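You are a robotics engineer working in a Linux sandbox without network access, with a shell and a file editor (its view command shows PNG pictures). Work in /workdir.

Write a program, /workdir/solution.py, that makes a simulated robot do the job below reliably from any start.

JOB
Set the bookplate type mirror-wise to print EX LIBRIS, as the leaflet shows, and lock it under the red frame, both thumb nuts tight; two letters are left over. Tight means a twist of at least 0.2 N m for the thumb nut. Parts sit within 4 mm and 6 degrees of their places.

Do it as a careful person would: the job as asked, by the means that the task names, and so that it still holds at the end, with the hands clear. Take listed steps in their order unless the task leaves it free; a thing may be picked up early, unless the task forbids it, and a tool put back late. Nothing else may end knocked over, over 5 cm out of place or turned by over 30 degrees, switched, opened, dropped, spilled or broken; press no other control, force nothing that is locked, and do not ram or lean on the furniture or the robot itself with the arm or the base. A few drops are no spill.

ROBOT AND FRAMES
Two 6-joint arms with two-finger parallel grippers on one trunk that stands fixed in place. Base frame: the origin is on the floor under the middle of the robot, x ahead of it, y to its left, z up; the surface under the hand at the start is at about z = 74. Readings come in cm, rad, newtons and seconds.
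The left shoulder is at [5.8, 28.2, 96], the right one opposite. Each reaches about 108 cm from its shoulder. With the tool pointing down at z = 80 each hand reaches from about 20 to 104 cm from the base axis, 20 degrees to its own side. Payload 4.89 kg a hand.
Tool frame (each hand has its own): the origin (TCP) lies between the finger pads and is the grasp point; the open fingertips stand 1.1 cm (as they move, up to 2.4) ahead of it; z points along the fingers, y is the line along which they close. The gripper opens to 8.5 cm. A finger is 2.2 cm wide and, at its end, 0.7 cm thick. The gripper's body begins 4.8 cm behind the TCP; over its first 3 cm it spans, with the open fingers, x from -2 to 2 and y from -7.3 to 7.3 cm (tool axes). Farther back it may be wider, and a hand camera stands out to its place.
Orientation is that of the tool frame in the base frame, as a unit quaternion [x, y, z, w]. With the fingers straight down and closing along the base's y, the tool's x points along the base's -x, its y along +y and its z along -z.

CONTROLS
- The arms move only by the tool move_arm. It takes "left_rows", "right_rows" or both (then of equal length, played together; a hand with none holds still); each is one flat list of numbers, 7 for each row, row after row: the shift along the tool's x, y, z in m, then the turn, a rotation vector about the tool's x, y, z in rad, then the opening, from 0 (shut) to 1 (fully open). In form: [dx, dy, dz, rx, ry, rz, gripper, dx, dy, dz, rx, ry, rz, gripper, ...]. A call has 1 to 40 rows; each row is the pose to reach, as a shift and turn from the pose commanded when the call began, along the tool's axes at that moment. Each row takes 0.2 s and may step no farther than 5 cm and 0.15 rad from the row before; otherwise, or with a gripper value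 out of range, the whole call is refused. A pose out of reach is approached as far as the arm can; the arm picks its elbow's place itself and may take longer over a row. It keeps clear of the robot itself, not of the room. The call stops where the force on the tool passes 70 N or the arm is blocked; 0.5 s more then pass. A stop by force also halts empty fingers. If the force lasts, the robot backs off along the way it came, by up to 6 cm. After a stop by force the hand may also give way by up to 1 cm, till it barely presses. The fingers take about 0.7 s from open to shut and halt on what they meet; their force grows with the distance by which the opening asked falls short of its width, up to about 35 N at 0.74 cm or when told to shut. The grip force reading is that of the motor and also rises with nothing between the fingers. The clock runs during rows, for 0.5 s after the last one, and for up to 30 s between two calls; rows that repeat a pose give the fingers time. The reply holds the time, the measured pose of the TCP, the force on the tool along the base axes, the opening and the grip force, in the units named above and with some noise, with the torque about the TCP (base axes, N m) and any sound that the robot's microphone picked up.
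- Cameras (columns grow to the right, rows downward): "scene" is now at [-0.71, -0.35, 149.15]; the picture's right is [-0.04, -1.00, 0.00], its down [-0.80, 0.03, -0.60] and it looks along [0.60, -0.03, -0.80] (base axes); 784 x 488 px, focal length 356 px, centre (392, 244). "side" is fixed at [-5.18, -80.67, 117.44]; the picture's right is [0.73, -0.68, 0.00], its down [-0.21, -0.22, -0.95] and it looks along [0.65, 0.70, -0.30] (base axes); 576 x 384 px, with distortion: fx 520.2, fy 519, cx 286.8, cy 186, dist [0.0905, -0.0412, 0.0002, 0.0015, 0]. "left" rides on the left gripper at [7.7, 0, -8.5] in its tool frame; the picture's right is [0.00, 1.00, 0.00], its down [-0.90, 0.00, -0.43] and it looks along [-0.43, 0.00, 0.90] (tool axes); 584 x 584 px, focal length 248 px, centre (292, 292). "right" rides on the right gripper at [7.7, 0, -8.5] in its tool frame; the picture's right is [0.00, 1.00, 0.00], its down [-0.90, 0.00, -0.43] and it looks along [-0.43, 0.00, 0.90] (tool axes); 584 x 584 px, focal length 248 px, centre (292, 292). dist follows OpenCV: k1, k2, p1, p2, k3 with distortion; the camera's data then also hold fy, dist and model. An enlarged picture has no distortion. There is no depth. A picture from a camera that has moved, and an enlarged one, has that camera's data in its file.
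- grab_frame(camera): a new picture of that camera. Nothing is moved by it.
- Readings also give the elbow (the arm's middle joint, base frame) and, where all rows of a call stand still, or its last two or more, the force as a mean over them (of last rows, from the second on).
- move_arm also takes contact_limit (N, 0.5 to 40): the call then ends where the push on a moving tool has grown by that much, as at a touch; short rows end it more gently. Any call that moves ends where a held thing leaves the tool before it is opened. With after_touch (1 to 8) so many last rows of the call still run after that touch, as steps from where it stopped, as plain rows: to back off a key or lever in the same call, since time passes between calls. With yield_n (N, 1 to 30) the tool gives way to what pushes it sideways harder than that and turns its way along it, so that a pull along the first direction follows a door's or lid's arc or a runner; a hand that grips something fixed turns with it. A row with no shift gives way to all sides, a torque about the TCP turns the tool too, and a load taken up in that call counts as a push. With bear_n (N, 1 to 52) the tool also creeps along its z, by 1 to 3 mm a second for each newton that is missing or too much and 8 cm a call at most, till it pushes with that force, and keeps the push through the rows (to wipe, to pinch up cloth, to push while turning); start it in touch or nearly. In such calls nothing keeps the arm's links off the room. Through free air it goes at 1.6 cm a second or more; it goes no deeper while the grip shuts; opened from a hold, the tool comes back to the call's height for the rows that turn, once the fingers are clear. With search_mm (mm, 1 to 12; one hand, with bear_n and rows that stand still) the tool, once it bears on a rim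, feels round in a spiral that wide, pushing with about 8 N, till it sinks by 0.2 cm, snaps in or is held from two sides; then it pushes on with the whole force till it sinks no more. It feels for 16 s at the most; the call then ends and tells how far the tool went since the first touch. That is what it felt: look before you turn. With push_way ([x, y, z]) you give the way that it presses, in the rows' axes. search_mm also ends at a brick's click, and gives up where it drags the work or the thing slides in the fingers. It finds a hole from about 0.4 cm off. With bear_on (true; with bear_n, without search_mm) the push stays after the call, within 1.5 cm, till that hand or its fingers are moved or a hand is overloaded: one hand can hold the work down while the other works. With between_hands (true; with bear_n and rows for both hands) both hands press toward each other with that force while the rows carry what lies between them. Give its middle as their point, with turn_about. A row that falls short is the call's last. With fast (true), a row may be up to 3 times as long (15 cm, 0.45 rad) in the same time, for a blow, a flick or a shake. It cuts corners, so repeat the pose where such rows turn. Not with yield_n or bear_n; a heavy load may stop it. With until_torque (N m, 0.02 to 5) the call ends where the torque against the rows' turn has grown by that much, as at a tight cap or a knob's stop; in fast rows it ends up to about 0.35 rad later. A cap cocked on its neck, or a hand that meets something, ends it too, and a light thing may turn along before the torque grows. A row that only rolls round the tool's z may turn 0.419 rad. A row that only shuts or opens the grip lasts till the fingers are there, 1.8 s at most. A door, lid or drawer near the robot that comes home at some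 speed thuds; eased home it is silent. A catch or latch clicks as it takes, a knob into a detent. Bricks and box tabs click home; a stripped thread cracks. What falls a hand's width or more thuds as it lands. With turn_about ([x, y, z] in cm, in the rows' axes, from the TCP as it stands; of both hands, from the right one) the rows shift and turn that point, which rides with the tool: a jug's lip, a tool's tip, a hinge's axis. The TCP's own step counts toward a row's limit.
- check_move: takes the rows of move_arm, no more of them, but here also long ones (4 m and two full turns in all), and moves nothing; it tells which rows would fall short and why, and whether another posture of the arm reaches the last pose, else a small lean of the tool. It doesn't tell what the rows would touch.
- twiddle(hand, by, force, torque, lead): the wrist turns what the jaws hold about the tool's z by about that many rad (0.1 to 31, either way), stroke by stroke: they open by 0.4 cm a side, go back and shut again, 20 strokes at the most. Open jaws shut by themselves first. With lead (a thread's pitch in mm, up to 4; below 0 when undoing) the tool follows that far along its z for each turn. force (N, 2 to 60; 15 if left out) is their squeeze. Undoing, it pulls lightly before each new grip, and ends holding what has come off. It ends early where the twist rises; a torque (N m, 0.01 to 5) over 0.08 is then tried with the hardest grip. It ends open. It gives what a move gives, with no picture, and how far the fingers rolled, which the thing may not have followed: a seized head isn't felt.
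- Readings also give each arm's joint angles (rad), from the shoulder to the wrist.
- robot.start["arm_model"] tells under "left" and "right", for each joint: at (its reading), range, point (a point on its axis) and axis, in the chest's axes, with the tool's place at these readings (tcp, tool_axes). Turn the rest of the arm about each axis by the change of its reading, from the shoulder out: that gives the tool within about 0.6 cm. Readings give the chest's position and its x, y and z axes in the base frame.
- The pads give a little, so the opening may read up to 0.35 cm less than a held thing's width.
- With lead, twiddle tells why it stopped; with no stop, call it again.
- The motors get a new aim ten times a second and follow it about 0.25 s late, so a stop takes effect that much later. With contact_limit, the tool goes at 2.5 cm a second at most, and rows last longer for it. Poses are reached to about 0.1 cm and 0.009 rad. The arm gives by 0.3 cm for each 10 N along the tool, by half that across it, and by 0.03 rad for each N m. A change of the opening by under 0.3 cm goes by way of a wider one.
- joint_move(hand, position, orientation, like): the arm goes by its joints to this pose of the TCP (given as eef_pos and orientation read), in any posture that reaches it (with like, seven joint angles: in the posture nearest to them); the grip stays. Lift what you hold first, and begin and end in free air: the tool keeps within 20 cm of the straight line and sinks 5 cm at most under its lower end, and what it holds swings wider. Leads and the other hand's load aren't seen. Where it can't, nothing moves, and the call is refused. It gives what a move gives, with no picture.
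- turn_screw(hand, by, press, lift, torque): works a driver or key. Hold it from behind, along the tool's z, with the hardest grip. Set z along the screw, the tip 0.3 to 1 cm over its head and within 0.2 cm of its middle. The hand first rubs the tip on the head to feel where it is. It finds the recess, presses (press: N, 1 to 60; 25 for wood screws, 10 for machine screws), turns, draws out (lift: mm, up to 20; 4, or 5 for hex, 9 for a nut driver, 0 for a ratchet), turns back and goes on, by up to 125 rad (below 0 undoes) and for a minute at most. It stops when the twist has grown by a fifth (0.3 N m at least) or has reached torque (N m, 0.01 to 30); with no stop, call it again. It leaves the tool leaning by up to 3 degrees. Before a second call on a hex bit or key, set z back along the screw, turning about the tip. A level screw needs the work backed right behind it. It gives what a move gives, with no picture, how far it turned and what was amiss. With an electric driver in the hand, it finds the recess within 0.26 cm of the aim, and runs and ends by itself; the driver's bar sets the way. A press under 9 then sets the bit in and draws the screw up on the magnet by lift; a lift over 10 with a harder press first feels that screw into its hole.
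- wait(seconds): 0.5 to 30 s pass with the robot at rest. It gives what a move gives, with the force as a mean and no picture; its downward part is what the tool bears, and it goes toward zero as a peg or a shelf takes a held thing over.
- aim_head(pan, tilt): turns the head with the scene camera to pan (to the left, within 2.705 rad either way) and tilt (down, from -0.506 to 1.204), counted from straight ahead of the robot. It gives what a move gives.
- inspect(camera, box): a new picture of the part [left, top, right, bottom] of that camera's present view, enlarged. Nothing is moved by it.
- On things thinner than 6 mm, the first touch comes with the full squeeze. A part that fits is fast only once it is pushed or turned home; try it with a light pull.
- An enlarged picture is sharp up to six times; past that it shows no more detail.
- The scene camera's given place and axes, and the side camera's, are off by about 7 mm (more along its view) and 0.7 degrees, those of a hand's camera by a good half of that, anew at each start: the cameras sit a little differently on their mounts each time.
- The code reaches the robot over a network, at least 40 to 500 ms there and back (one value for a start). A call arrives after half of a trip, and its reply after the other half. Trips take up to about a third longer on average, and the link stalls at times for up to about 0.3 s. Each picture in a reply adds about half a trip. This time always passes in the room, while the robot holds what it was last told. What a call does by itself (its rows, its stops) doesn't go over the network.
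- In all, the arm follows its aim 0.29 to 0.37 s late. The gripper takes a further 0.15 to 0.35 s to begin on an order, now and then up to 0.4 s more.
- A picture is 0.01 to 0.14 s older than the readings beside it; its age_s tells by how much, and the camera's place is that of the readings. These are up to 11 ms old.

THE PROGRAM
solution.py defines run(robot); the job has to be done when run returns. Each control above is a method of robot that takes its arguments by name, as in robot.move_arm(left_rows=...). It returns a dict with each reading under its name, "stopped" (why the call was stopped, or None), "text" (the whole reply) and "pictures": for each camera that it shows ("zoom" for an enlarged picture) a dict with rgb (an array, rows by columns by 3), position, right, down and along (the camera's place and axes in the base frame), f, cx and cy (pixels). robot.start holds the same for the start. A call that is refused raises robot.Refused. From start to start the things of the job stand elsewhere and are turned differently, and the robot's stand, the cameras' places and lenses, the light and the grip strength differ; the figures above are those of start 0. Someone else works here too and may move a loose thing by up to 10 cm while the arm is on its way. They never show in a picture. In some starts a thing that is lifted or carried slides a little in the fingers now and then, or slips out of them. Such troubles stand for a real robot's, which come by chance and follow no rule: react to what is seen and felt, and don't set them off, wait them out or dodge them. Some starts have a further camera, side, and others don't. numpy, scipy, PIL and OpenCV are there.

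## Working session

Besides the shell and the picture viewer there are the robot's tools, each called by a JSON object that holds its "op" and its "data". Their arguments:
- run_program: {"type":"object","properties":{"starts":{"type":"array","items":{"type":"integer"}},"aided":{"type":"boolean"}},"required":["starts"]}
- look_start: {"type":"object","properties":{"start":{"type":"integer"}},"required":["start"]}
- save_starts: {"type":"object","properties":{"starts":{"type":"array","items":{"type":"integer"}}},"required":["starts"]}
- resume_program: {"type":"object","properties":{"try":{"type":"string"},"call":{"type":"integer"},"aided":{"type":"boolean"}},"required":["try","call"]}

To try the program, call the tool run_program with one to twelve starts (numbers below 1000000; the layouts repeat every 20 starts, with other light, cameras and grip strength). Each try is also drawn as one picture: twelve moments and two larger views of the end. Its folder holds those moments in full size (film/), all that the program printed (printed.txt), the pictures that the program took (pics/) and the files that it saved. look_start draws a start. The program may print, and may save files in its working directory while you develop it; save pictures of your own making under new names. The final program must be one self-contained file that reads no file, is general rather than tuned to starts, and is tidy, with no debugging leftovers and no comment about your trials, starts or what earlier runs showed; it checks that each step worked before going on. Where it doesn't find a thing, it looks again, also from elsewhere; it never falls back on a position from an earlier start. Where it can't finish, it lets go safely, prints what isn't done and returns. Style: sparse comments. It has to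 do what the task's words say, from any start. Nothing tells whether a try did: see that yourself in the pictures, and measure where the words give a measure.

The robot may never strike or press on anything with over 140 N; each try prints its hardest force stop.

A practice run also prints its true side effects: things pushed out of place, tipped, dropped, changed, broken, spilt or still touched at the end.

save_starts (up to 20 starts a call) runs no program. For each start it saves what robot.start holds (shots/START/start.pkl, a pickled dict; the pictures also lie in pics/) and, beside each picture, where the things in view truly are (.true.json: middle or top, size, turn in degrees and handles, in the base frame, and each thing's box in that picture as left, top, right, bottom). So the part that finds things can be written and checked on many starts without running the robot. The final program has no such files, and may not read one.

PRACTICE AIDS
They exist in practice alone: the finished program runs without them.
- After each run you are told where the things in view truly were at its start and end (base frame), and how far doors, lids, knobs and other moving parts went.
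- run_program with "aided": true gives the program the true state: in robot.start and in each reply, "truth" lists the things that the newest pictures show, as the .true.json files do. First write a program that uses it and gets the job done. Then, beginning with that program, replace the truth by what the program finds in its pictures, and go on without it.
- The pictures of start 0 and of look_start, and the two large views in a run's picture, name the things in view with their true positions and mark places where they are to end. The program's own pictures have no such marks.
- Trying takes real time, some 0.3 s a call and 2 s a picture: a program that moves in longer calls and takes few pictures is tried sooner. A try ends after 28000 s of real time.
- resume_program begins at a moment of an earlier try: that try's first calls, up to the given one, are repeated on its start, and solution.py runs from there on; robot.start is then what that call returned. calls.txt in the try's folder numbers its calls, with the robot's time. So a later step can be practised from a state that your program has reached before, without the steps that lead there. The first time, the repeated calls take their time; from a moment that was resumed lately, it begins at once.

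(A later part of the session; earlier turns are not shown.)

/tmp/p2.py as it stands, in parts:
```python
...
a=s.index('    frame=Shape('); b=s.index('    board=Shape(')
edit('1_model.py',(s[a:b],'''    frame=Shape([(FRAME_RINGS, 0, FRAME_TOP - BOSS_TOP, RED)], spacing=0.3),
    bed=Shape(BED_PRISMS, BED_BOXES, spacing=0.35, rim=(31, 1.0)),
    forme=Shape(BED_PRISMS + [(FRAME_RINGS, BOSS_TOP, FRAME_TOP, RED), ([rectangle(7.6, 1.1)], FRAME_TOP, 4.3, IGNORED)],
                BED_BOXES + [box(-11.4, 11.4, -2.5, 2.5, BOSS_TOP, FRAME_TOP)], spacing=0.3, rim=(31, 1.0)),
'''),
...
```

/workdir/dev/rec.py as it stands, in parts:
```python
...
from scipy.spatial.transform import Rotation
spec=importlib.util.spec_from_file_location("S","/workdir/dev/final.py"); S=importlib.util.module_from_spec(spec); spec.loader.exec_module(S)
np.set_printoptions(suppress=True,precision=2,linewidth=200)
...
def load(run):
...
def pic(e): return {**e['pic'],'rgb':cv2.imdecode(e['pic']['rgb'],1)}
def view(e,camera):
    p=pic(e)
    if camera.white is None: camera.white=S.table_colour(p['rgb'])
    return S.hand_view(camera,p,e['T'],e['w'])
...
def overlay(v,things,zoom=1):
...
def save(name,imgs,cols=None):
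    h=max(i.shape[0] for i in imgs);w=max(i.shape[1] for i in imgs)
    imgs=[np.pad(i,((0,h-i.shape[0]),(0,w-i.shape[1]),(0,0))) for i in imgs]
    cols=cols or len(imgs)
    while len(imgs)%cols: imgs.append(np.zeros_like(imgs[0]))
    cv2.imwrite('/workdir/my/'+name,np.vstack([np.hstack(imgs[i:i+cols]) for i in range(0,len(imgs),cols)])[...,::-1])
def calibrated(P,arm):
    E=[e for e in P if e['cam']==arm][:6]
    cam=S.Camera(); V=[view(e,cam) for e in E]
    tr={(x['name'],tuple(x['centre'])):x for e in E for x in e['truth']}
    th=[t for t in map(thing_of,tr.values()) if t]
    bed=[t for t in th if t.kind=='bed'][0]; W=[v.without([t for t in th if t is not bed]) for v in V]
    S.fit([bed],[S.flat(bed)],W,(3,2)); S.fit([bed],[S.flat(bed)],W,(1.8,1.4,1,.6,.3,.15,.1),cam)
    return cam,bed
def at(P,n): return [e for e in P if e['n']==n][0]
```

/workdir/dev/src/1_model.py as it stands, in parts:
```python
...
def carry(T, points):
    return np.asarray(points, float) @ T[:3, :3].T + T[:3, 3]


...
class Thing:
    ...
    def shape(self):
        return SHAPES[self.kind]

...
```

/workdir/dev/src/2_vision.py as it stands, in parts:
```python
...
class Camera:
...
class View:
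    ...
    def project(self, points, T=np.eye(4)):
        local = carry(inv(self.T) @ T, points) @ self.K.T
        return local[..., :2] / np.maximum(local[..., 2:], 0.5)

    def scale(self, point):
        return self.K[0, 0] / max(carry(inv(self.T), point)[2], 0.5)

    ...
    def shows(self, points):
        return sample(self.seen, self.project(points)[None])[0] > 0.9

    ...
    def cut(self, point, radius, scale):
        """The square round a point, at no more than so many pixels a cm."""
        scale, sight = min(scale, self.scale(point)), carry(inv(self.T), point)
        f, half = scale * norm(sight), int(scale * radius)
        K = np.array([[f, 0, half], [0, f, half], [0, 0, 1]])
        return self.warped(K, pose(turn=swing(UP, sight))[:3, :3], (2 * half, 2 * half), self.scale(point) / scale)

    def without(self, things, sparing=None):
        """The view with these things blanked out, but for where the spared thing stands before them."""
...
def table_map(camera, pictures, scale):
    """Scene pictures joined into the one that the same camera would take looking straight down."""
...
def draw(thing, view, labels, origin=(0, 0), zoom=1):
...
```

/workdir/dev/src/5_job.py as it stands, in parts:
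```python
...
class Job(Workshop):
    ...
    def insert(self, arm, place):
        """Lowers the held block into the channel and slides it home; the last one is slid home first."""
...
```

```bash
cd /workdir; sed -n '/^12[0-9][0-9]  > start_nut/,$p' runs/009_start44/dev.txt | grep -vE "check_bed|align|> (survey|start_nut|pick)" | cut -c1-200 | head -64; grep -m1 found runs/009_start44/dev.txt | cut -c200-
```

```text
1221   exam1 #485 0.90 nut@[ 43.3  -35.02  74.76] tilt0 yaw0.4 q0.90 | true thumb  err[ 0.   -0.02  0.06] tilt0 yaw-112.0
1227    exam2 #488 0.23 nut@[ 43.32 -35.02  74.67] tilt0 yaw2.3 q0.23 | true thumb  err[ 0.02 -0.02 -0.03] tilt0 yaw-112.0
1227  TROUBLE a part is not where it was
1234  found forme(62,-8,0|0.60) board(61,21,0|0.81) rest(61,-35,0|0.82) P(65,26,0|0.84) F(58,24,0|0.84) front 25.0 back 88.7
1234   > search #496 a thumb nut
1267  TROUBLE the left arm did not get to its place
1273  found forme(62,-8,0|0.60) board(61,21,0|0.81) rest(61,-35,0|0.82) P(65,26,0|0.84) F(58,24,0|0.84) front 25.0 back 88.7
1273   > search #512 a thumb nut
1331  TROUBLE the right arm did not get to its place
1336  found forme(62,-8,0|0.60) board(61,21,0|0.81) rest(61,-35,0|0.82) P(65,26,0|0.84) F(58,24,0|0.84) front 25.0 back 88.7
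1336   > search #537 a thumb nut
1396   exam1 #556 0.89 nut@[ 43.3  -35.04  74.76] tilt0 yaw5.4 q0.89 | true thumb  err[ 0.   -0.04  0.06] tilt0 yaw-112.0
1402    exam2 #559 0.39 nut@[ 43.33 -35.04  74.69] tilt0 yaw5.8 q0.39 | true thumb  err[ 0.03 -0.04 -0.01] tilt0 yaw-112.0
1402  TROUBLE a part is not where it was
1408  found forme(62,-8,0|0.60) board(61,21,0|0.81) rest(61,-35,0|0.82) P(65,26,0|0.84) F(58,24,0|0.84) front 25.0 back 88.7
1408   > search #567 a thumb nut
1432  TROUBLE the left arm did not get to its place
1439  found forme(62,-8,0|0.60) board(61,21,0|0.81) rest(61,-35,0|0.82) P(65,26,0|0.84) F(58,24,0|0.84) front 25.0 back 88.7
1439   > search #581 a thumb nut
1500   exam1 #601 0.90 nut@[ 43.32 -34.99  74.76] tilt0 yaw3.7 q0.90 | true thumb  err[0.02 0.01 0.06] tilt0 yaw-112.0
1506    exam2 #604 0.06 nut@[ 43.34 -35.    74.7 ] tilt0 yaw5.0 q0.06 | true thumb  err[ 0.04  0.   -0.  ] tilt0 yaw-112.0
1506  TROUBLE a part is not where it was
1511  found forme(62,-8,0|0.60) board(61,21,0|0.81) rest(61,-35,0|0.82) P(65,26,0|0.84) F(58,24,0|0.84) front 25.0 back 88.7
1511   > search #612 a thumb nut
1573   exam1 #632 0.89 nut@[ 43.31 -35.01  74.76] tilt0 yaw1.9 q0.89 | true thumb  err[ 0.01 -0.01  0.06] tilt0 yaw-112.0
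1578    exam2 #635 0.22 nut@[ 43.33 -35.01  74.69] tilt0 yaw5.3 q0.22 | true thumb  err[ 0.03 -0.01 -0.01] tilt0 yaw-112.0
1578  TROUBLE a part is not where it was
1584  found forme(62,-8,0|0.60) board(61,21,0|0.81) rest(61,-35,0|0.82) P(65,26,0|0.84) F(58,24,0|0.84) front 25.0 back 88.7
1584   > search #643 a thumb nut
1605  TROUBLE the left arm did not get to its place
1610  found forme(62,-8,0|0.60) board(61,21,0|0.81) rest(61,-35,0|0.82) P(65,26,0|0.84) F(58,24,0|0.84) front 25.0 back 88.7
1610   > search #654 a thumb nut
1673   exam1 #674 0.92 nut@[ 43.44 -35.    74.55] tilt10 yaw3.6 q0.92 | true thumb  err[ 0.14  0.   -0.15] tilt0 yaw-112.0
1678    exam2 #677 0.82 nut@[ 43.35 -35.03  74.68] tilt0 yaw7.1 q0.82 | true thumb  err[ 0.05 -0.03 -0.02] tilt0 yaw-112.0
1686    feel6 short -0.04 [-0.07  0.05 -0.04] F [-0.6, 0.5, -0.4] 
1698   hold #686 [ 0.07  0.01 -0.12] [-0.02 -1.05  0.  ] w 2.71 q0.88 | true thumb  err[ 0.11  0.03 -0.07] tilt1 yaw-87.0
1702   feel6 short 0.08 [0.07 0.04 0.08] F [0.4, -0.3, -0.6] 
1708   feel5 short 0.15 [-0.02 -0.03  0.15] F [0.2, -0.2, -0.4] 
1710   > tighten_nut #694
1783    twiddle None 18.151 [[64.43, 0.73, 81.43]] 2.567 
1849    twiddle None 15.708 [[64.34, 0.66, 81.27]] 2.567 
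1887    twiddle the twist at the wrist rose to the torque asked for 4.136 [[64.34, 0.71, 81.28]] -0.134 
1889  nuts {9.9: np.float64(3.8219078184626056), -9.9: np.float64(3.826724520862328)}
84) I(73,29,0|0.87) S(41,7,0|0.80) *(36,35,0|0.83) I(53,5,0|0.75) nut(49,-14,0|0.81) nut(52,-49,90|0.50) front 25.0 back 88.7
```

```bash
cd /workdir; grep -vE "check_bed|align|> (survey|set_block|pick)|check_line" runs/009_start52/dev.txt | sed -n '/^ 6[4-9][0-9]/,$p' | cut -c1-260 | head -32; for s in 100 104 105 106 107 110; do tail -n 7 /tmp/fake/$s/dev.txt | grep -E "exam" | cut -c1-100; done
```

```text
 640   feel16 short 0.35 [ 0.01 -0.04  0.35] F [-2.5, 0.8, 20.7] 
 643  TROUBLE the left arm did not get to its place
 643  > put_aside #290 l
 647   hold #292 [ 0.07  0.02 -0.58] [-0.01 -0.3  -0.03] w 2.6 q0.83 | true l bloc err[ 0.03 -0.04  0.01] tilt1 yaw-45.0
 649   feel4 short -0.07 [ 0.07 -0.04 -0.06] F [-0.2, 0.7, 0.0] 
 651   feel3 short 0.17 [-0.03 -0.    0.18] F [0.2, -0.2, 0.3] stop
 660  found bed(58,-1,0|0.84) frame(73,-36,0|0.94) board(71,21,0|0.81) rest(70,-36,0|0.84) S(74,39,89|0.92) P(75,26,0|0.83) R(68,43,0|0.86) B(66,37,20|0.92) I(84,28,0|0.85) L(42,0,0|0.83) F(68,24,0|0.86) I(56,39,0|0.89) nut(84,-39,0|0.83) nut(54,-20,0|0.83) fr
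 673   exam1 #308 0.86 L@[42.97  0.03 75.43] tilt0 yaw-44.9 q0.86 | true l bloc err[0.07 0.03 0.03] tilt0 yaw-45.0
 678    exam2 #311 0.86 L@[42.96  0.03 75.43] tilt0 yaw-44.8 q0.91 | true l bloc err[0.06 0.03 0.03] tilt0 yaw-45.0
 682    feel6 short 0.06 [ 0.18 -0.03  0.07] F [-0.8, 0.2, -0.3] 
 692   hold #318 [ 0.01 -0.02 -0.01] [ 0.08 -0.67 -0.03] w 2.62 q0.96 | true l bloc err[-0.06 -0.02  0.09] tilt1 yaw-87.0
 696   feel6 short -0.06 [ 0.01 -0.01 -0.06] F [0.2, 0.2, 0.6] 
 704   feel12 short 0.04 [-0.03 -0.02  0.04] F [0.6, 0.1, 0.4] 
 708   feel5 short 0.25 [ 0.02  0.25 -0.  ] F [-0.2, 1.9, 0.6] stop
 717   exam1 #332 0.92 I@[84.14 28.47 75.46] tilt0 yaw-6.3 q0.92 | true i bloc err[-0.06 -0.03  0.06] tilt0 yaw-6.0
 721    exam2 #334 0.89 I@[84.14 28.44 75.49] tilt0 yaw-6.0 q0.90 | true i bloc err[-0.06 -0.06  0.09] tilt0 yaw-6.0
 724    feel6 short -0.01 [-0.01 -0.11 -0.01] F [0.9, -0.3, -0.4] 
 733   STOP move_arm stopped in row 13 (left hand): the held thing left the tool; the commanded pose is now the measured one
 733  TROUBLE a part slipped out of the fingers
 739  found bed(58,-1,0|0.86) frame(73,-36,0|0.94) board(71,21,0|0.81) rest(70,-36,0|0.84) S(74,39,89|0.92) P(75,26,0|0.83) R(68,43,0|0.86) B(66,37,20|0.92) F(68,24,0|0.86) I(56,39,0|0.89) nut(84,-39,0|0.83) nut(54,-20,0|0.83) I(79,23,0|0.85) front 33.0 back 1
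 755   exam1 #352 0.90 I@[79.69 23.23 75.44] tilt0 yaw-18.8 q0.90 | true i bloc err[-0.01 -0.07  0.04] tilt0 yaw-19.0
 761    exam2 #355 0.90 I@[79.69 23.24 75.47] tilt0 yaw-19.3 q0.91 | true i bloc err[-0.01 -0.06  0.07] tilt0 yaw-19.0
 766    feel6 short 0.01 [-0.02  0.13  0.01] F [0.2, -0.2, 0.0] 
 777   hold #363 [-0.03 -0.03 -0.01] [ 0.08 -1.05 -0.02] w 2.6 q0.94 | true i bloc err[-0.09  0.01  0.05] tilt0 yaw-87.0
 782   feel6 short -0.10 [ 0.12 -0.05 -0.1 ] F [-0.3, 0.8, -1.0] 
 789   feel12 short 0.10 [-0.03  0.02  0.1 ] F [0.1, 0.8, 0.7] 
 794   feel5 short 0.22 [-0.04  0.21 -0.  ] F [0.8, 2.0, 0.1] stop
 804   exam1 #377 0.88 B@[65.9  37.64 75.61] tilt21 yaw-4.7 q0.88 | true b bloc err[ 0.1   0.04 -0.19] tilt20 yaw-6.0
 810    exam2 #380 -0.78 B@[65.88 37.64 75.72] tilt21 yaw-5.0 q-0.78 | true b bloc err[-4.72 -1.56  0.82] tilt90 yaw-88.0
 810  TROUBLE a part is not where it was
 821  found bed(58,-1,0|0.85) frame(73,-36,0|0.94) board(71,21,0|0.81) rest(70,-36,0|0.84) S(74,39,89|0.92) P(75,26,0|0.83) R(68,43,0|0.86) F(68,24,0|0.86) I(56,39,0|0.89) nut(84,-39,0|0.83) nut(54,-20,0|0.83) S(70,39,90|0.95) front 33.0 back 100.7
 836   exam1 #390 0.96 S@[70.6  39.19 75.02] tilt89 yaw56.2 q0.96 | true b bloc err[-0.   -0.01  0.12] tilt90 yaw-88.0
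1331    exam2 #908 0.98 I@[43.02  7.48 74.61] tilt90 yaw111.1 q0.99 
1219    exam2 #876 0.97 *@[37.99 34.99 75.29] tilt90 yaw-90.3 q0.97 
1267    exam2 #869 0.98 I@[43.02 14.99 74.61] tilt90 yaw-5.2 q0.99 
1179    exam2 #863 0.94 E@[45.49 12.51 75.45] tilt0 yaw157.5 q0.97 
1393    exam2 #916 0.98 S@[75.52  2.48 74.89] tilt91 yaw129.5 q0.99 
1306    exam2 #893 0.98 I@[65.48  7.5  75.33] tilt89 yaw67.5 q0.98 
```

```bash
cd /workdir; cat > /tmp/c5.py <<'E'
import sys; sys.path.insert(0,'/workdir/dev')
from rec import *
start,R,P=load('009_start44'); cam,bed=None,None
E=[e for e in P if e['cam']=='right']
imgs=[]
cam=S.Camera(); view(E[0],cam)
for n in (485,488,604,677):
    e=at(P,n); v=view(e,cam); c=v.cut(np.array([43.3,-35,74.7]),4.5,40)
    imgs+= [cv2.resize(overlay(c,[]),(360,360)), cv2.resize(np.dstack([np.uint8(127+127*np.clip(c.evidence[k],-1,1)) for k in (S.BRASS,S.INK,S.WOOD)]),(360,360))]
sc=[e for e in P if e['cam']=='scene' and 489<=e['n']<=496]
c=S.Camera(); m=S.table_map(c,[pic(e) for e in sc[1:7]],14); c=m.cut(np.array([43.3,-35,74.7]),6,14)
imgs+= [cv2.resize(overlay(c,[]),(360,360)), cv2.resize(np.dstack([np.uint8(127+127*np.clip(c.evidence[k],-1,1)) for k in (S.BRASS,S.INK,S.WOOD)]),(360,360))]
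save('a.png',imgs[::2]+imgs[1::2],5)
for n in (488,604):
    v=view(at(P,n),cam); u=v.project(np.array([43.3+.8,-35,75.5])).astype(int); print(v.light[u[1],u[0]],pic(at(P,n))['rgb'][u[1],u[0]])
E
python /tmp/c5.py; for s in 100 104 106 107 110; do echo == $s; grep -E "exam1|hold|found" /tmp/fake/$s/dev.txt | tail -n 4 | cut -c1-120;  done
```

```text
[1.58 1.36 0.67] [238 224 114]
[1.69 1.54 0.78] [255 254 133]
== 100
1311   exam1 #893 0.98 I@[43.02  7.48 74.59] tilt90 yaw-84.8 q0.98 
1318     hold #899 [ 0.03  0.   -0.02] [ 0.02 -0.32 -0.02] w 2.560246923744342 q1.00 
1327   exam1 #905 0.98 I@[43.02  7.48 74.6 ] tilt90 yaw-159.3 q0.98 
1335     hold #911 [ 0.03  0.   -0.02] [ 0.02 -0.18 -0.02] w 2.5576029863353296 q0.99 
== 104
1199   exam1 #861 0.96 *@[38.01 34.99 75.25] tilt90 yaw-90.2 q0.96 
1206     hold #867 [-0.   -0.02 -0.01] [-0.45 -0.01 -0.01] w 1.4534500188210318 q0.98 
1215   exam1 #873 0.97 *@[38.   34.99 75.27] tilt90 yaw-90.2 q0.97 
1222     hold #879 [-0.   -0.03 -0.01] [-0.39 -0.01 -0.04] w 1.4814179439434816 q0.98 
== 106
1160   exam1 #848 0.94 E@[45.48 12.51 75.44] tilt0 yaw157.5 q0.94 
1167     hold #854 [-0.01  0.   -0.02] [ 0.   -0.03  0.03] w 2.5550208978748286 q0.97 
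1176   exam1 #860 0.94 E@[45.49 12.51 75.44] tilt0 yaw157.5 q0.94 
1183     hold #866 [-0.02  0.   -0.02] [ 0.   -0.    0.03] w 2.55561341855176 q0.97 
== 107
1372   exam1 #901 0.98 S@[75.51  2.48 74.89] tilt90 yaw-158.6 q0.98 
1380     hold #907 [-0.03  0.   -0.03] [-0.01 -0.39 -0.  ] w 2.5567126839052774 q0.99 
1389   exam1 #913 0.98 S@[75.52  2.48 74.87] tilt91 yaw169.7 q0.98 
1397     hold #919 [-0.01  0.   -0.02] [-0.01 -0.35 -0.  ] w 2.555962214384676 q0.99 
== 110
1286   exam1 #878 0.98 I@[65.5   7.49 75.33] tilt90 yaw67.4 q0.98 
1293     hold #884 [ 0.01 -0.02  0.02] [1.   0.   0.01] w 1.1744493746517748 q0.99 
1302   exam1 #890 0.98 I@[65.49  7.5  75.33] tilt89 yaw67.5 q0.98 
1309     hold #896 [ 0.   -0.01 -0.  ] [ 0.22 -0.    0.  ] w 1.168901918538491 q0.98 
```

View /workdir/my/a.png

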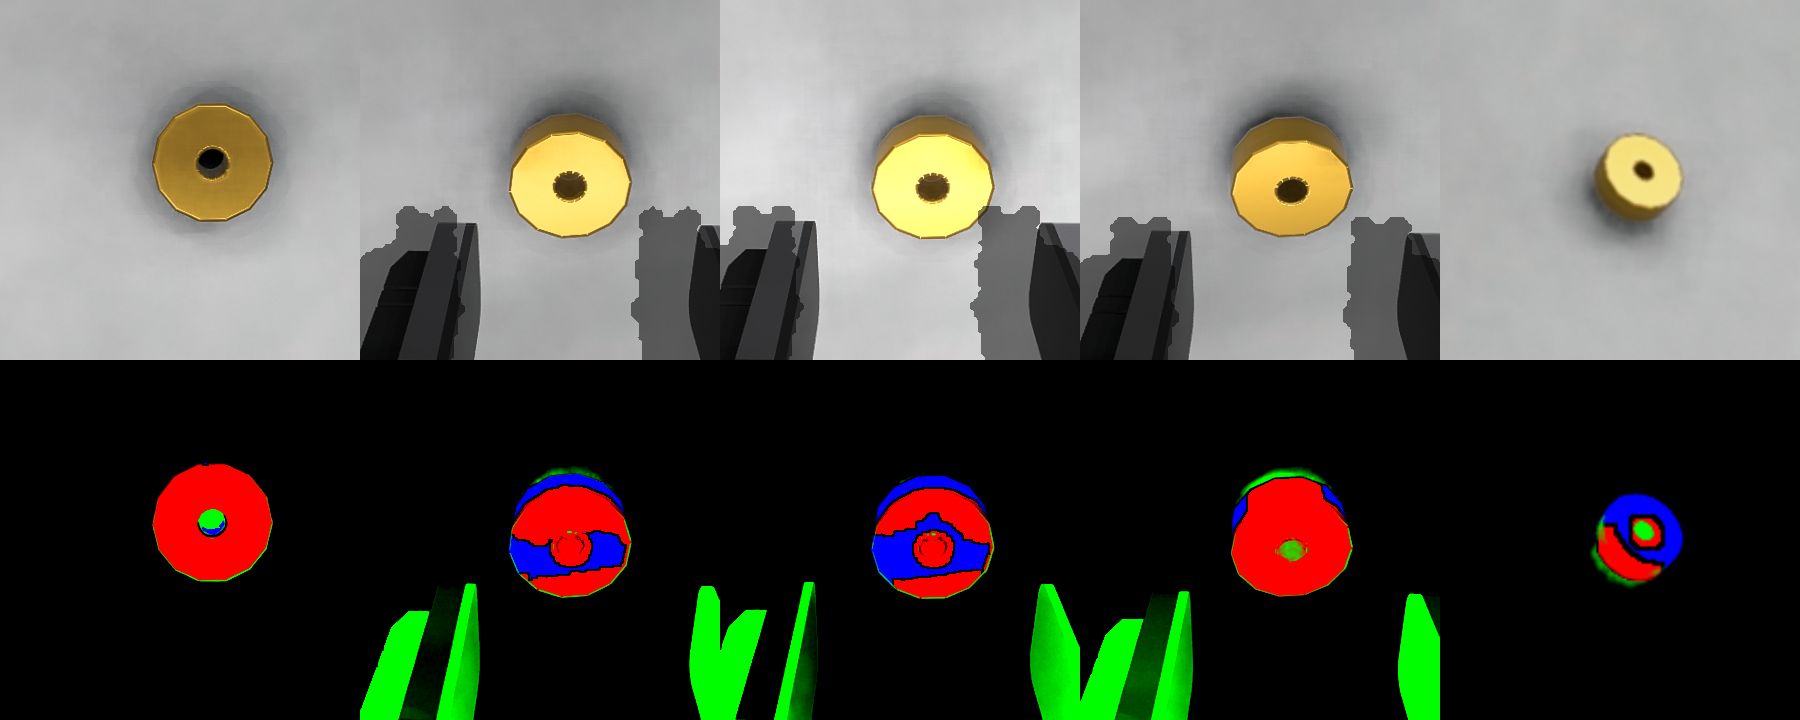

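```bash
cd /workdir; cat > /tmp/c6.py <<'E'
import sys,glob,os; sys.path.insert(0,'/workdir/dev')
from rec import *
import pickle
out=[]; crops=[]
for run in sorted(glob.glob('/workdir/runs/00[89]_*')):
    run=os.path.basename(run); start,R,P=load(run)
    for arm in('left','right'):
        E=[e for e in P if e['cam']==arm]
        if len(E)<7 or run=='009_start48' and arm=='left': continue
        try: cam,bed=calibrated(P,arm)
        except Exception as x: print(run,arm,x); continue
        nb=0
        for e in E:
            th=[t for t in map(thing_of,e['truth'] or []) if t]
            want=[t for t in th if t.kind=='nut' or len(t.kind)==1 and nb<40 and t.bottom<75]
            if not want: continue
            v=view(e,cam)
            for t in want:
                if not v.shows(S.carry(t.T,t.shape.corners)).mean()>.6 or v.scale(t.centre)<7: continue
                c=v.cut(t.centre,3,20).without([x for x in th if x is not t],t)
                lab=np.zeros(c.seen.shape,np.uint8); S.draw(t,c,lab)
                col=t.shape.colours[0]; m=(cv2.erode(np.uint8(lab==col),np.ones((5,5)))>0)&(c.seen>.9)
                px=cv2.GaussianBlur(c.light,(0,0),.6)[m]
                if len(px)<20: continue
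                nb+=t.kind!='nut'
                out.append((col,run,px[np.random.choice(len(px),150)]))
                if t.kind=='nut': crops.append((run,e['n'],c,t))
pickle.dump(out,open('/tmp/px.pkl','wb'))
pickle.dump([(r,n,c.light,c.seen,c.T,c.K,t.T) for r,n,c,t in crops],open('/tmp/nutcrops.pkl','wb'))
print(len(out),len(crops))
E
python /tmp/c6.py; cat > /tmp/c7.py <<'E'
import pickle,numpy as np,cv2
out=pickle.load(open('/tmp/px.pkl','rb'))
imgs=np.full((600,1800,3),255,np.uint8)
for col,c in((1,(0,140,0)),(3,(0,0,255))):
    p=np.vstack([x[2] for x in out if x[0]==col]); r,g,b=p.T; grey=p.mean(1); k=np.random.permutation(len(p))[:25000]
    sat=(g-b)/(grey+.02); hue=(r-g)/(grey+.02)
    for j,(x,y) in enumerate(((sat/1.5,hue/.8),(sat/1.5,grey/1.5),((2*g-r-b)/(grey+.02)/1.5+.3,grey/1.5))):
        imgs[np.clip(599-y[k]*600,0,599).astype(int),np.clip(x[k]*600,0,599).astype(int)+600*j]=c
    print(col,np.percentile(sat,[1,5,25,50,75,95,99]).round(2),np.percentile((2*g-r-b)/(grey+.02),[1,5,25,50,75,95,99]).round(2))
for j in range(3): imgs[:,600*j]=0
cv2.imwrite('/workdir/my/a.png',imgs)
E
python /tmp/c7.py
```

```text
981 447
1 [0.16 0.18 0.21 0.23 0.25 0.29 0.3 ] [-0.02 -0.01  0.01  0.02  0.04  0.06  0.07]
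3 [0.34 0.52 0.64 0.69 0.73 0.79 0.85] [0.14 0.27 0.33 0.37 0.4  0.45 0.48]
```

View /workdir/my/a.png

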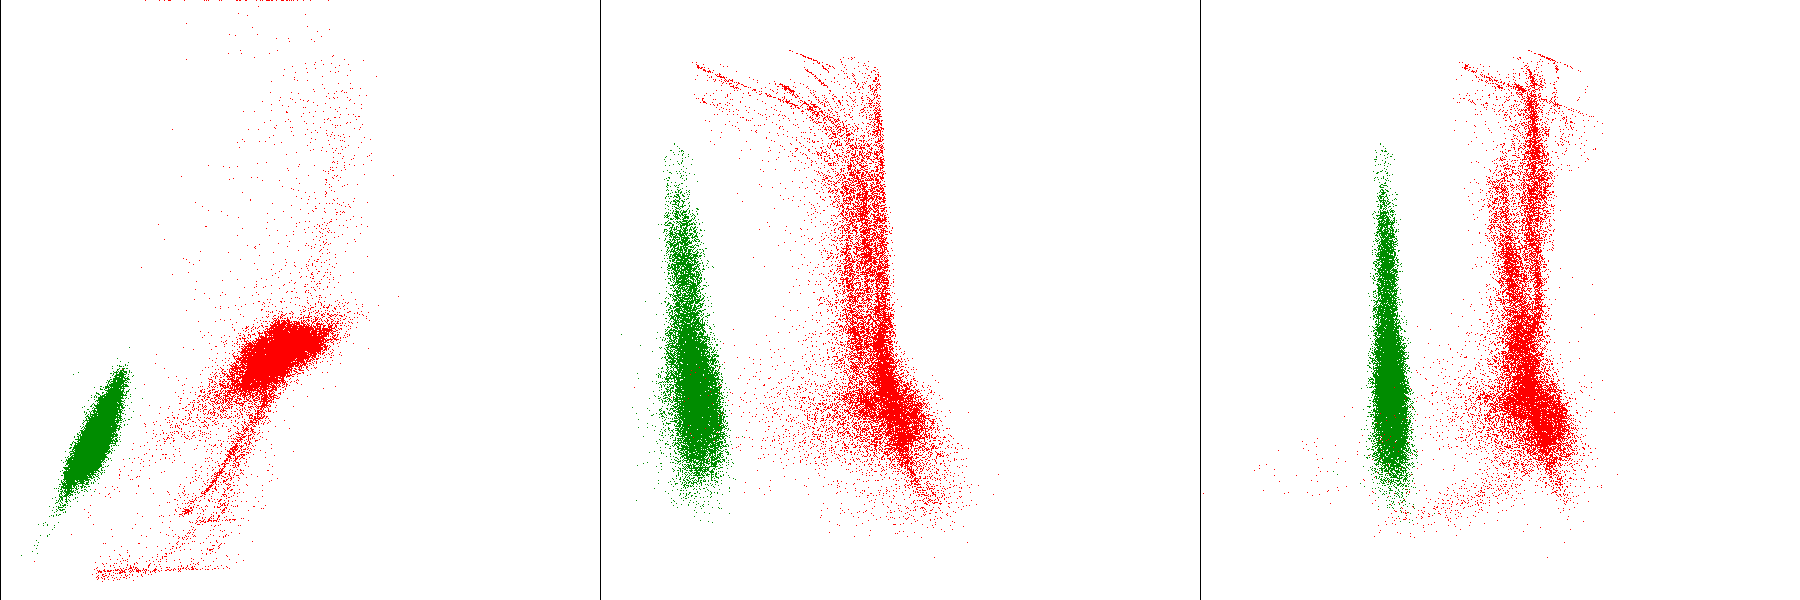

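```bash
cd /workdir/dev; ls -la . src; cat build.sh; cat /tmp/p1.py; cat src/1_model.py
```

```text
.:
total 128
drwxr-xr-x 3 agent agent  4096 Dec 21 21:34 .
drwxr-xr-x 9 agent agent  4096 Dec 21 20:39 ..
-rw-r--r-- 1 agent agent  1243 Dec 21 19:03 ba.py
-rw-r--r-- 1 agent agent  2438 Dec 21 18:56 base.py
-rw-r--r-- 1 agent agent  2892 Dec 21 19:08 bedfit.py
-rwxr-xr-x 1 agent agent   270 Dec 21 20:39 build.sh
-rw-r--r-- 1 agent agent   273 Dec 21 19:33 data.py
-rw-r--r-- 1 agent agent  5312 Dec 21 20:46 fake.py
-rw-r--r-- 1 agent agent 72969 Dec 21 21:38 final.py
-rw-r--r-- 1 agent agent  2990 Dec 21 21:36 rec.py
-rw-r--r-- 1 agent agent   684 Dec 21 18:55 sheet.py
drwxr-xr-x 2 agent agent  4096 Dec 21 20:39 src
-rw-r--r-- 1 agent agent  4035 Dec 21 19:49 vis.py

src:
total 100
drwxr-xr-x 2 agent agent  4096 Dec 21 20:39 .
drwxr-xr-x 3 agent agent  4096 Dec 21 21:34 ..
-rw-r--r-- 1 agent agent  9786 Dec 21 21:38 1_model.py
-rw-r--r-- 1 agent agent 20930 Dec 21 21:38 2_vision.py
-rw-r--r-- 1 agent agent  8319 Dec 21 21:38 3_hand.py
-rw-r--r-- 1 agent agent  6735 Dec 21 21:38 4_plan.py
-rw-r--r-- 1 agent agent 27199 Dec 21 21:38 5_job.py
-rw-r--r-- 1 agent agent  5265 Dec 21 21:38 9_dev.py
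#!/bin/sh
cd /workdir
cat dev/src/[1-5]_*.py > dev/final.py
if [ "$1" = final ]; then cp dev/final.py solution.py; else cat dev/final.py dev/src/9_dev.py > solution.py; fi
python -m pyflakes dev/final.py 2>/dev/null; python -m py_compile solution.py; wc -l dev/final.py
def edit(p,*pairs):
    s=open('/workdir/dev/src/'+p).read()
    for a,b in pairs:
        assert s.count(a)==1,(p,s.count(a),a)
        s=s.replace(a,b)
    open('/workdir/dev/src/'+p,'w').write(s)
"""Sets the bookplate type mirror-wise, lays the red frame over it and tightens both thumb nuts.

Lengths are in cm, angles in rad, poses are 4 x 4 matrices in the base frame. Things are found by
fitting drawn models of them to the pictures; each hand camera is first calibrated on the type bed.
"""
import collections
import contextlib
import copy
import functools
import itertools

import cv2
import numpy as np
from scipy.optimize import linear_sum_assignment
from scipy.spatial.transform import Rotation

inv, norm, PI = np.linalg.inv, np.linalg.norm, np.pi

TABLE = 74.0
LINE = "EX*LIBRIS"
SPARE = "FP"
WIDTH = {"E": 1.7, "X": 2.1, "*": 1.5, "L": 1.6, "I": 1.2, "B": 1.9, "R": 2.0, "S": 1.8, "F": 1.4, "P": 2.2}
SYMMETRIC = "X*IS"

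# Measures of the bed: heights above the table, distances from its middle.
CHANNEL_FLOOR, BED_TOP, BOSS_TOP, FRAME_TOP, THREAD_START, STUD_TOP = 1.4, 2.1, 3.3, 3.9, 4.57, 5.1
CHANNEL_END, STUD = 7.56, 9.9
BATTEN_TOP = 2.0


class Trouble(Exception):
    """A step did not work; it may be tried again."""


# ---------------------------------------------------------------- geometry

def pose(position=(0, 0, 0), turn=(0, 0, 0)):
    T = np.eye(4)
    T[:3, :3] = cv2.Rodrigues(np.array(turn, float))[0]
    T[:3, 3] = position
    return T


def spin(angle):
    return pose(turn=(0, 0, angle))


def shifted(T, offset):
    return pose(offset) @ T


def carry(T, points):
    return np.asarray(points, float) @ T[:3, :3].T + T[:3, 3]


def turn_of(T):
    return Rotation.from_matrix(T[:3, :3]).as_rotvec()


def heading(T):
    return np.arctan2(T[1, 0], T[0, 0])


def wrap(angle):
    return (angle + PI) % (2 * PI) - PI


def unit(vector):
    return vector / max(norm(vector), 1e-9)


def swing(a, b):
    """The shortest turn that takes direction a to direction b."""
    axis = np.cross(a, b)
    return unit(axis) * np.arctan2(norm(axis), np.dot(a, b))


def apart(A, B):
    """Distance and angle between two poses."""
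    return norm(A[:3, 3] - B[:3, 3]), np.arccos(np.clip(((A[:3, :3] * B[:3, :3]).sum() - 1) / 2, -1, 1))


def blend(A, B, share):
    return shifted(A @ pose(turn=share * turn_of(inv(A) @ B)), share * (B[:3, 3] - A[:3, 3]))


def box(x0, x1, y0, y1, z0, z1):
    low, high = np.array([x0, y0, z0], float), np.array([x1, y1, z1], float)
    return pose((low + high) / 2), (high - low) / 2


UP = np.array([0.0, 0.0, 1.0])
DOWN = pose(turn=(0, PI, 0))
ON_SIDE, ON_END = pose(turn=(0, PI / 2, 0)), pose(turn=(PI / 2, 0, 0))


# ---------------------------------------------------------------- models

WOOD, INK, BRASS, RED, BROWN, STEEL, PAPER, IGNORED = range(1, 9)


def rectangle(x, y):
    return np.array([(x, y), (-x, y), (-x, -y), (x, -y)], float)


def circle(radius, x=0.0, sides=14):
    a = np.arange(sides) * 2 * PI / sides
    return np.c_[x + radius * np.cos(a), radius * np.sin(a)]


def bowl(stem, left, top, bottom):
    a = np.linspace(0, PI, 9)
    arc = np.c_[0.1 + (left - 0.1) * np.sin(a), (top + bottom) / 2 + (top - bottom) / 2 * np.cos(a)]
    return [(stem, top), *arc, (stem, bottom)]


def glyph(letter):
    """The outline rings of a mirrored letter, from the middle lines of its strokes."""
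    if letter == "*":
        half = np.array([(0.6, 0), (0.13, 0.16), (0, 0.88), (-0.13, 0.16)])
        return [np.r_[half, -half]]
    h, edge = 0.73, WIDTH[letter] / 2 - 0.2
    stem = [(edge - 0.15, 0.88), (edge - 0.15, -0.88)]
    curve = np.array([(-0.6, 0.43), (-0.35, 0.65), (0, h), (0.35, 0.65), (0.52, 0.5), (0.55, 0.35), (0.47, 0.19),
                      (0.28, 0.06)])
    strokes = {
        "E": [stem, [(edge, h), (-edge, h)], [(edge, 0), (-0.45, 0)], [(edge, -h), (-edge, -h)]],
        "F": [stem, [(edge, h), (-edge, h)], [(edge, 0), (-0.36, 0)]],
        "L": [stem, [(edge, -h), (-edge, -h)]],
        "I": [[(0, h), (0, -h)], [(0.3, h), (-0.3, h)], [(0.3, -h), (-0.3, -h)]],
        "X": [[(0.73, 0.83), (-0.73, -0.83)], [(-0.73, 0.83), (0.73, -0.83)]],
        "B": [stem, bowl(edge, -0.61, h, 0), bowl(edge, -0.61, 0, -h)],
        "R": [stem, bowl(edge, -0.65, h, -0.03), [(0.07, -0.07), (-0.61, -0.79)]],
        "P": [stem, bowl(edge, -0.75, h, -0.12)],
        "S": [np.r_[curve, -curve[::-1]]],
    }[letter]
    canvas = np.zeros((177, 241), np.uint8)
    for stroke in strokes:
        points = np.array(stroke) * 100 + (120, 88)
            side = (b - a)[::-1] * (1, -1) * 15 / norm(b - a)
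            cv2.fillConvexPoly(canvas, np.int32(np.round([a + side, b + side, b - side, a - side])), 1)
        for x, y in points[1:-1]:
            cv2.circle(canvas, (round(x), round(y)), 15, 1, -1)
    rings = cv2.findContours(canvas, cv2.RETR_LIST, cv2.CHAIN_APPROX_NONE)[0]
    return [(cv2.approxPolyDP(ring, 1.8, True)[::-1, 0] - (120, 88)) / 100 for ring in rings]


class Shape:
    """Prisms stacked along z, each (rings, bottom, top, colour), with the solid to the left of each ring."""

    def __init__(self, prisms, boxes=None, spacing=0.2, rim=(13, 0.5), edgeless=IGNORED):
        self.prisms, self.rim = prisms, rim
        self.colours = [c for c in dict.fromkeys(p[3] for p in prisms) if c != IGNORED]
        self.corners = np.array([(x, y, z) for rings, z0, z1, _ in prisms for x, y in rings[0] for z in (z0, z1)])
        low, high = self.corners.min(0), self.corners.max(0)
        self.middle, self.radius = (low + high) / 2, norm(high - low) / 2
        self.boxes = boxes or [(pose(self.middle), (high - low) / 2)]
        edges = []
        for rings, z0, z1, colour in prisms:
            for ring in rings if colour != edgeless else []:
                sides = np.roll(ring, -1, 0) - ring
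                out = np.c_[sides[:, 1], -sides[:, 0], 0 * sides[:, 0]] / norm(sides, axis=1)[:, None]
                for i, (corner, side) in enumerate(zip(ring, sides)):
                    for start, step, face in (((*corner, z0), (*side, 0), -UP), ((*corner, z1), (*side, 0), UP),
                                              ((*corner, z0), (0, 0, z1 - z0), out[i - 1])):
                        count = int(norm(step) / spacing + 0.4)
                        edges += [(*(start + np.array(step) * (k + 0.5) / count), *(step / norm(step)), *out[i], *face,
                                   colour) for k in range(count)]
        self.points, self.tangents, self.face_a, self.face_b, colour = np.split(np.array(edges), [3, 6, 9, 12], 1)
        self.edge_colour = colour[:, 0].astype(int)


def block_shape(letter):
    """Rounded edges make a block look slightly smaller than it is."""
    w, e = WIDTH[letter] / 2, 0.025
    return Shape([([rectangle(w - e, 1.3 - e)], e, 1.9, WOOD), ([rectangle(w - e, 1.05 - e)], 1.9, 2.7, WOOD),
                  (glyph(letter), 2.7, 2.9, INK)], [box(-w, w, -1.3, 1.3, 0, 2.9)])


def face_shape(letter):
    """What shows of a block in the line."""
    return Shape([([rectangle(WIDTH[letter] / 2, 1.0)], 2.69, 2.7, WOOD), (glyph(letter), 2.7, 2.9, INK)],
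                 spacing=0.12, rim=(1, 0), edgeless=WOOD)


LEAN = pose(turn=(PI / 2 - 0.47, 0, 0))
FRAME_RINGS = [rectangle(11.4, 2.5), rectangle(7.65, 1.1)[::-1], circle(0.37, STUD)[::-1], circle(0.37, -STUD)[::-1]]
BED_PRISMS = [([rectangle(11.6, 3.5)], 0.28, BED_TOP, STEEL), ([rectangle(9, 1)], 0, 0.28, IGNORED),
              ([rectangle(CHANNEL_END, 1.5)], BED_TOP, BED_TOP + 0.01, IGNORED),
              *(([circle(0.95, x)], BED_TOP, BOSS_TOP, IGNORED) for x in (STUD, -STUD)),
              *(([circle(0.4, x)], BOSS_TOP, STUD_TOP, IGNORED) for x in (STUD, -STUD))]
BED_BOXES = [box(-11.6, 11.6, -3.5, 3.5, 0, BED_TOP),
             *(box(x - r, x + r, -r, r, 0, top) for x in (STUD, -STUD) for r, top in ((0.9, BOSS_TOP), (0.3, STUD_TOP)))]

# The forme is the bed with the frame on it.
SHAPES = {letter: block_shape(letter) for letter in WIDTH}
SHAPES.update(
    {"face " + letter: face_shape(letter) for letter in LINE},
    nut=Shape([([circle(0.8)], 0, 0.5, BRASS), ([circle(1.39)], 0.5, 1.5, BRASS),
               ([circle(0.33)], -0.01, 0, INK), ([circle(0.33)], 1.5, 1.51, INK)], spacing=0.15),
    frame=Shape([(FRAME_RINGS, 0, FRAME_TOP - BOSS_TOP, RED)], spacing=0.3),
    bed=Shape(BED_PRISMS, BED_BOXES, spacing=0.35, rim=(31, 1.0)),
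    forme=Shape(BED_PRISMS + [(FRAME_RINGS, BOSS_TOP, FRAME_TOP, RED), ([rectangle(7.6, 1.1)], FRAME_TOP, 4.3, IGNORED)],
                BED_BOXES + [box(-11.4, 11.4, -2.5, 2.5, BOSS_TOP, FRAME_TOP)], spacing=0.3, rim=(31, 1.0)),
    board=Shape([([rectangle(14, 6.5)], 0, 0.8, BROWN)],
                [box(-14, 14, -6.5, 6.5, 0, 0.8)]
                + [box(-13, 13, y - 0.2, y + 0.2, 0, 1.1) for y in (-5.25, -1.75, 1.75, 5.25)], spacing=0.4),
    rest=Shape([([rectangle(12, 7)], 0, 0.8, BROWN)],
               [box(-12, 12, -7, 7, 0, 0.8)] + [box(x - 0.5, x + 0.5, -0.8, 6.8, 0, BATTEN_TOP) for x in (-4.7, 4.7)],
               spacing=0.4),
    leaflet=Shape([([rectangle(21, 14.85) + (0, 14.85)], -0.3, 0, PAPER)], [box(-21, 21, 0, 29.7, -12, 0)], spacing=0.6),
)


class Thing:
    def __init__(self, kind, T):
        self.kind, self.T = kind, T
        self.score, self.quality, self.scores = 0.0, 0.0, {}

    @property
    def shape(self):
        return SHAPES[self.kind]

    @property
    def centre(self):
        return carry(self.T, self.shape.middle)

    @property
    def bottom(self):
        return carry(self.T, self.shape.corners)[:, 2].min()

    @property
    def tilt(self):
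        return np.arccos(np.clip(self.T[2, 2], -1, 1))


def resting(kind, turn, place, level):
    """A thing turned by the given pose, with its middle over the place and its lowest point on the level."""
    thing = Thing(kind, turn.copy())
    thing.T[:3, 3] += np.r_[place[:2] - thing.centre[:2], level - thing.bottom]
    return thing
```

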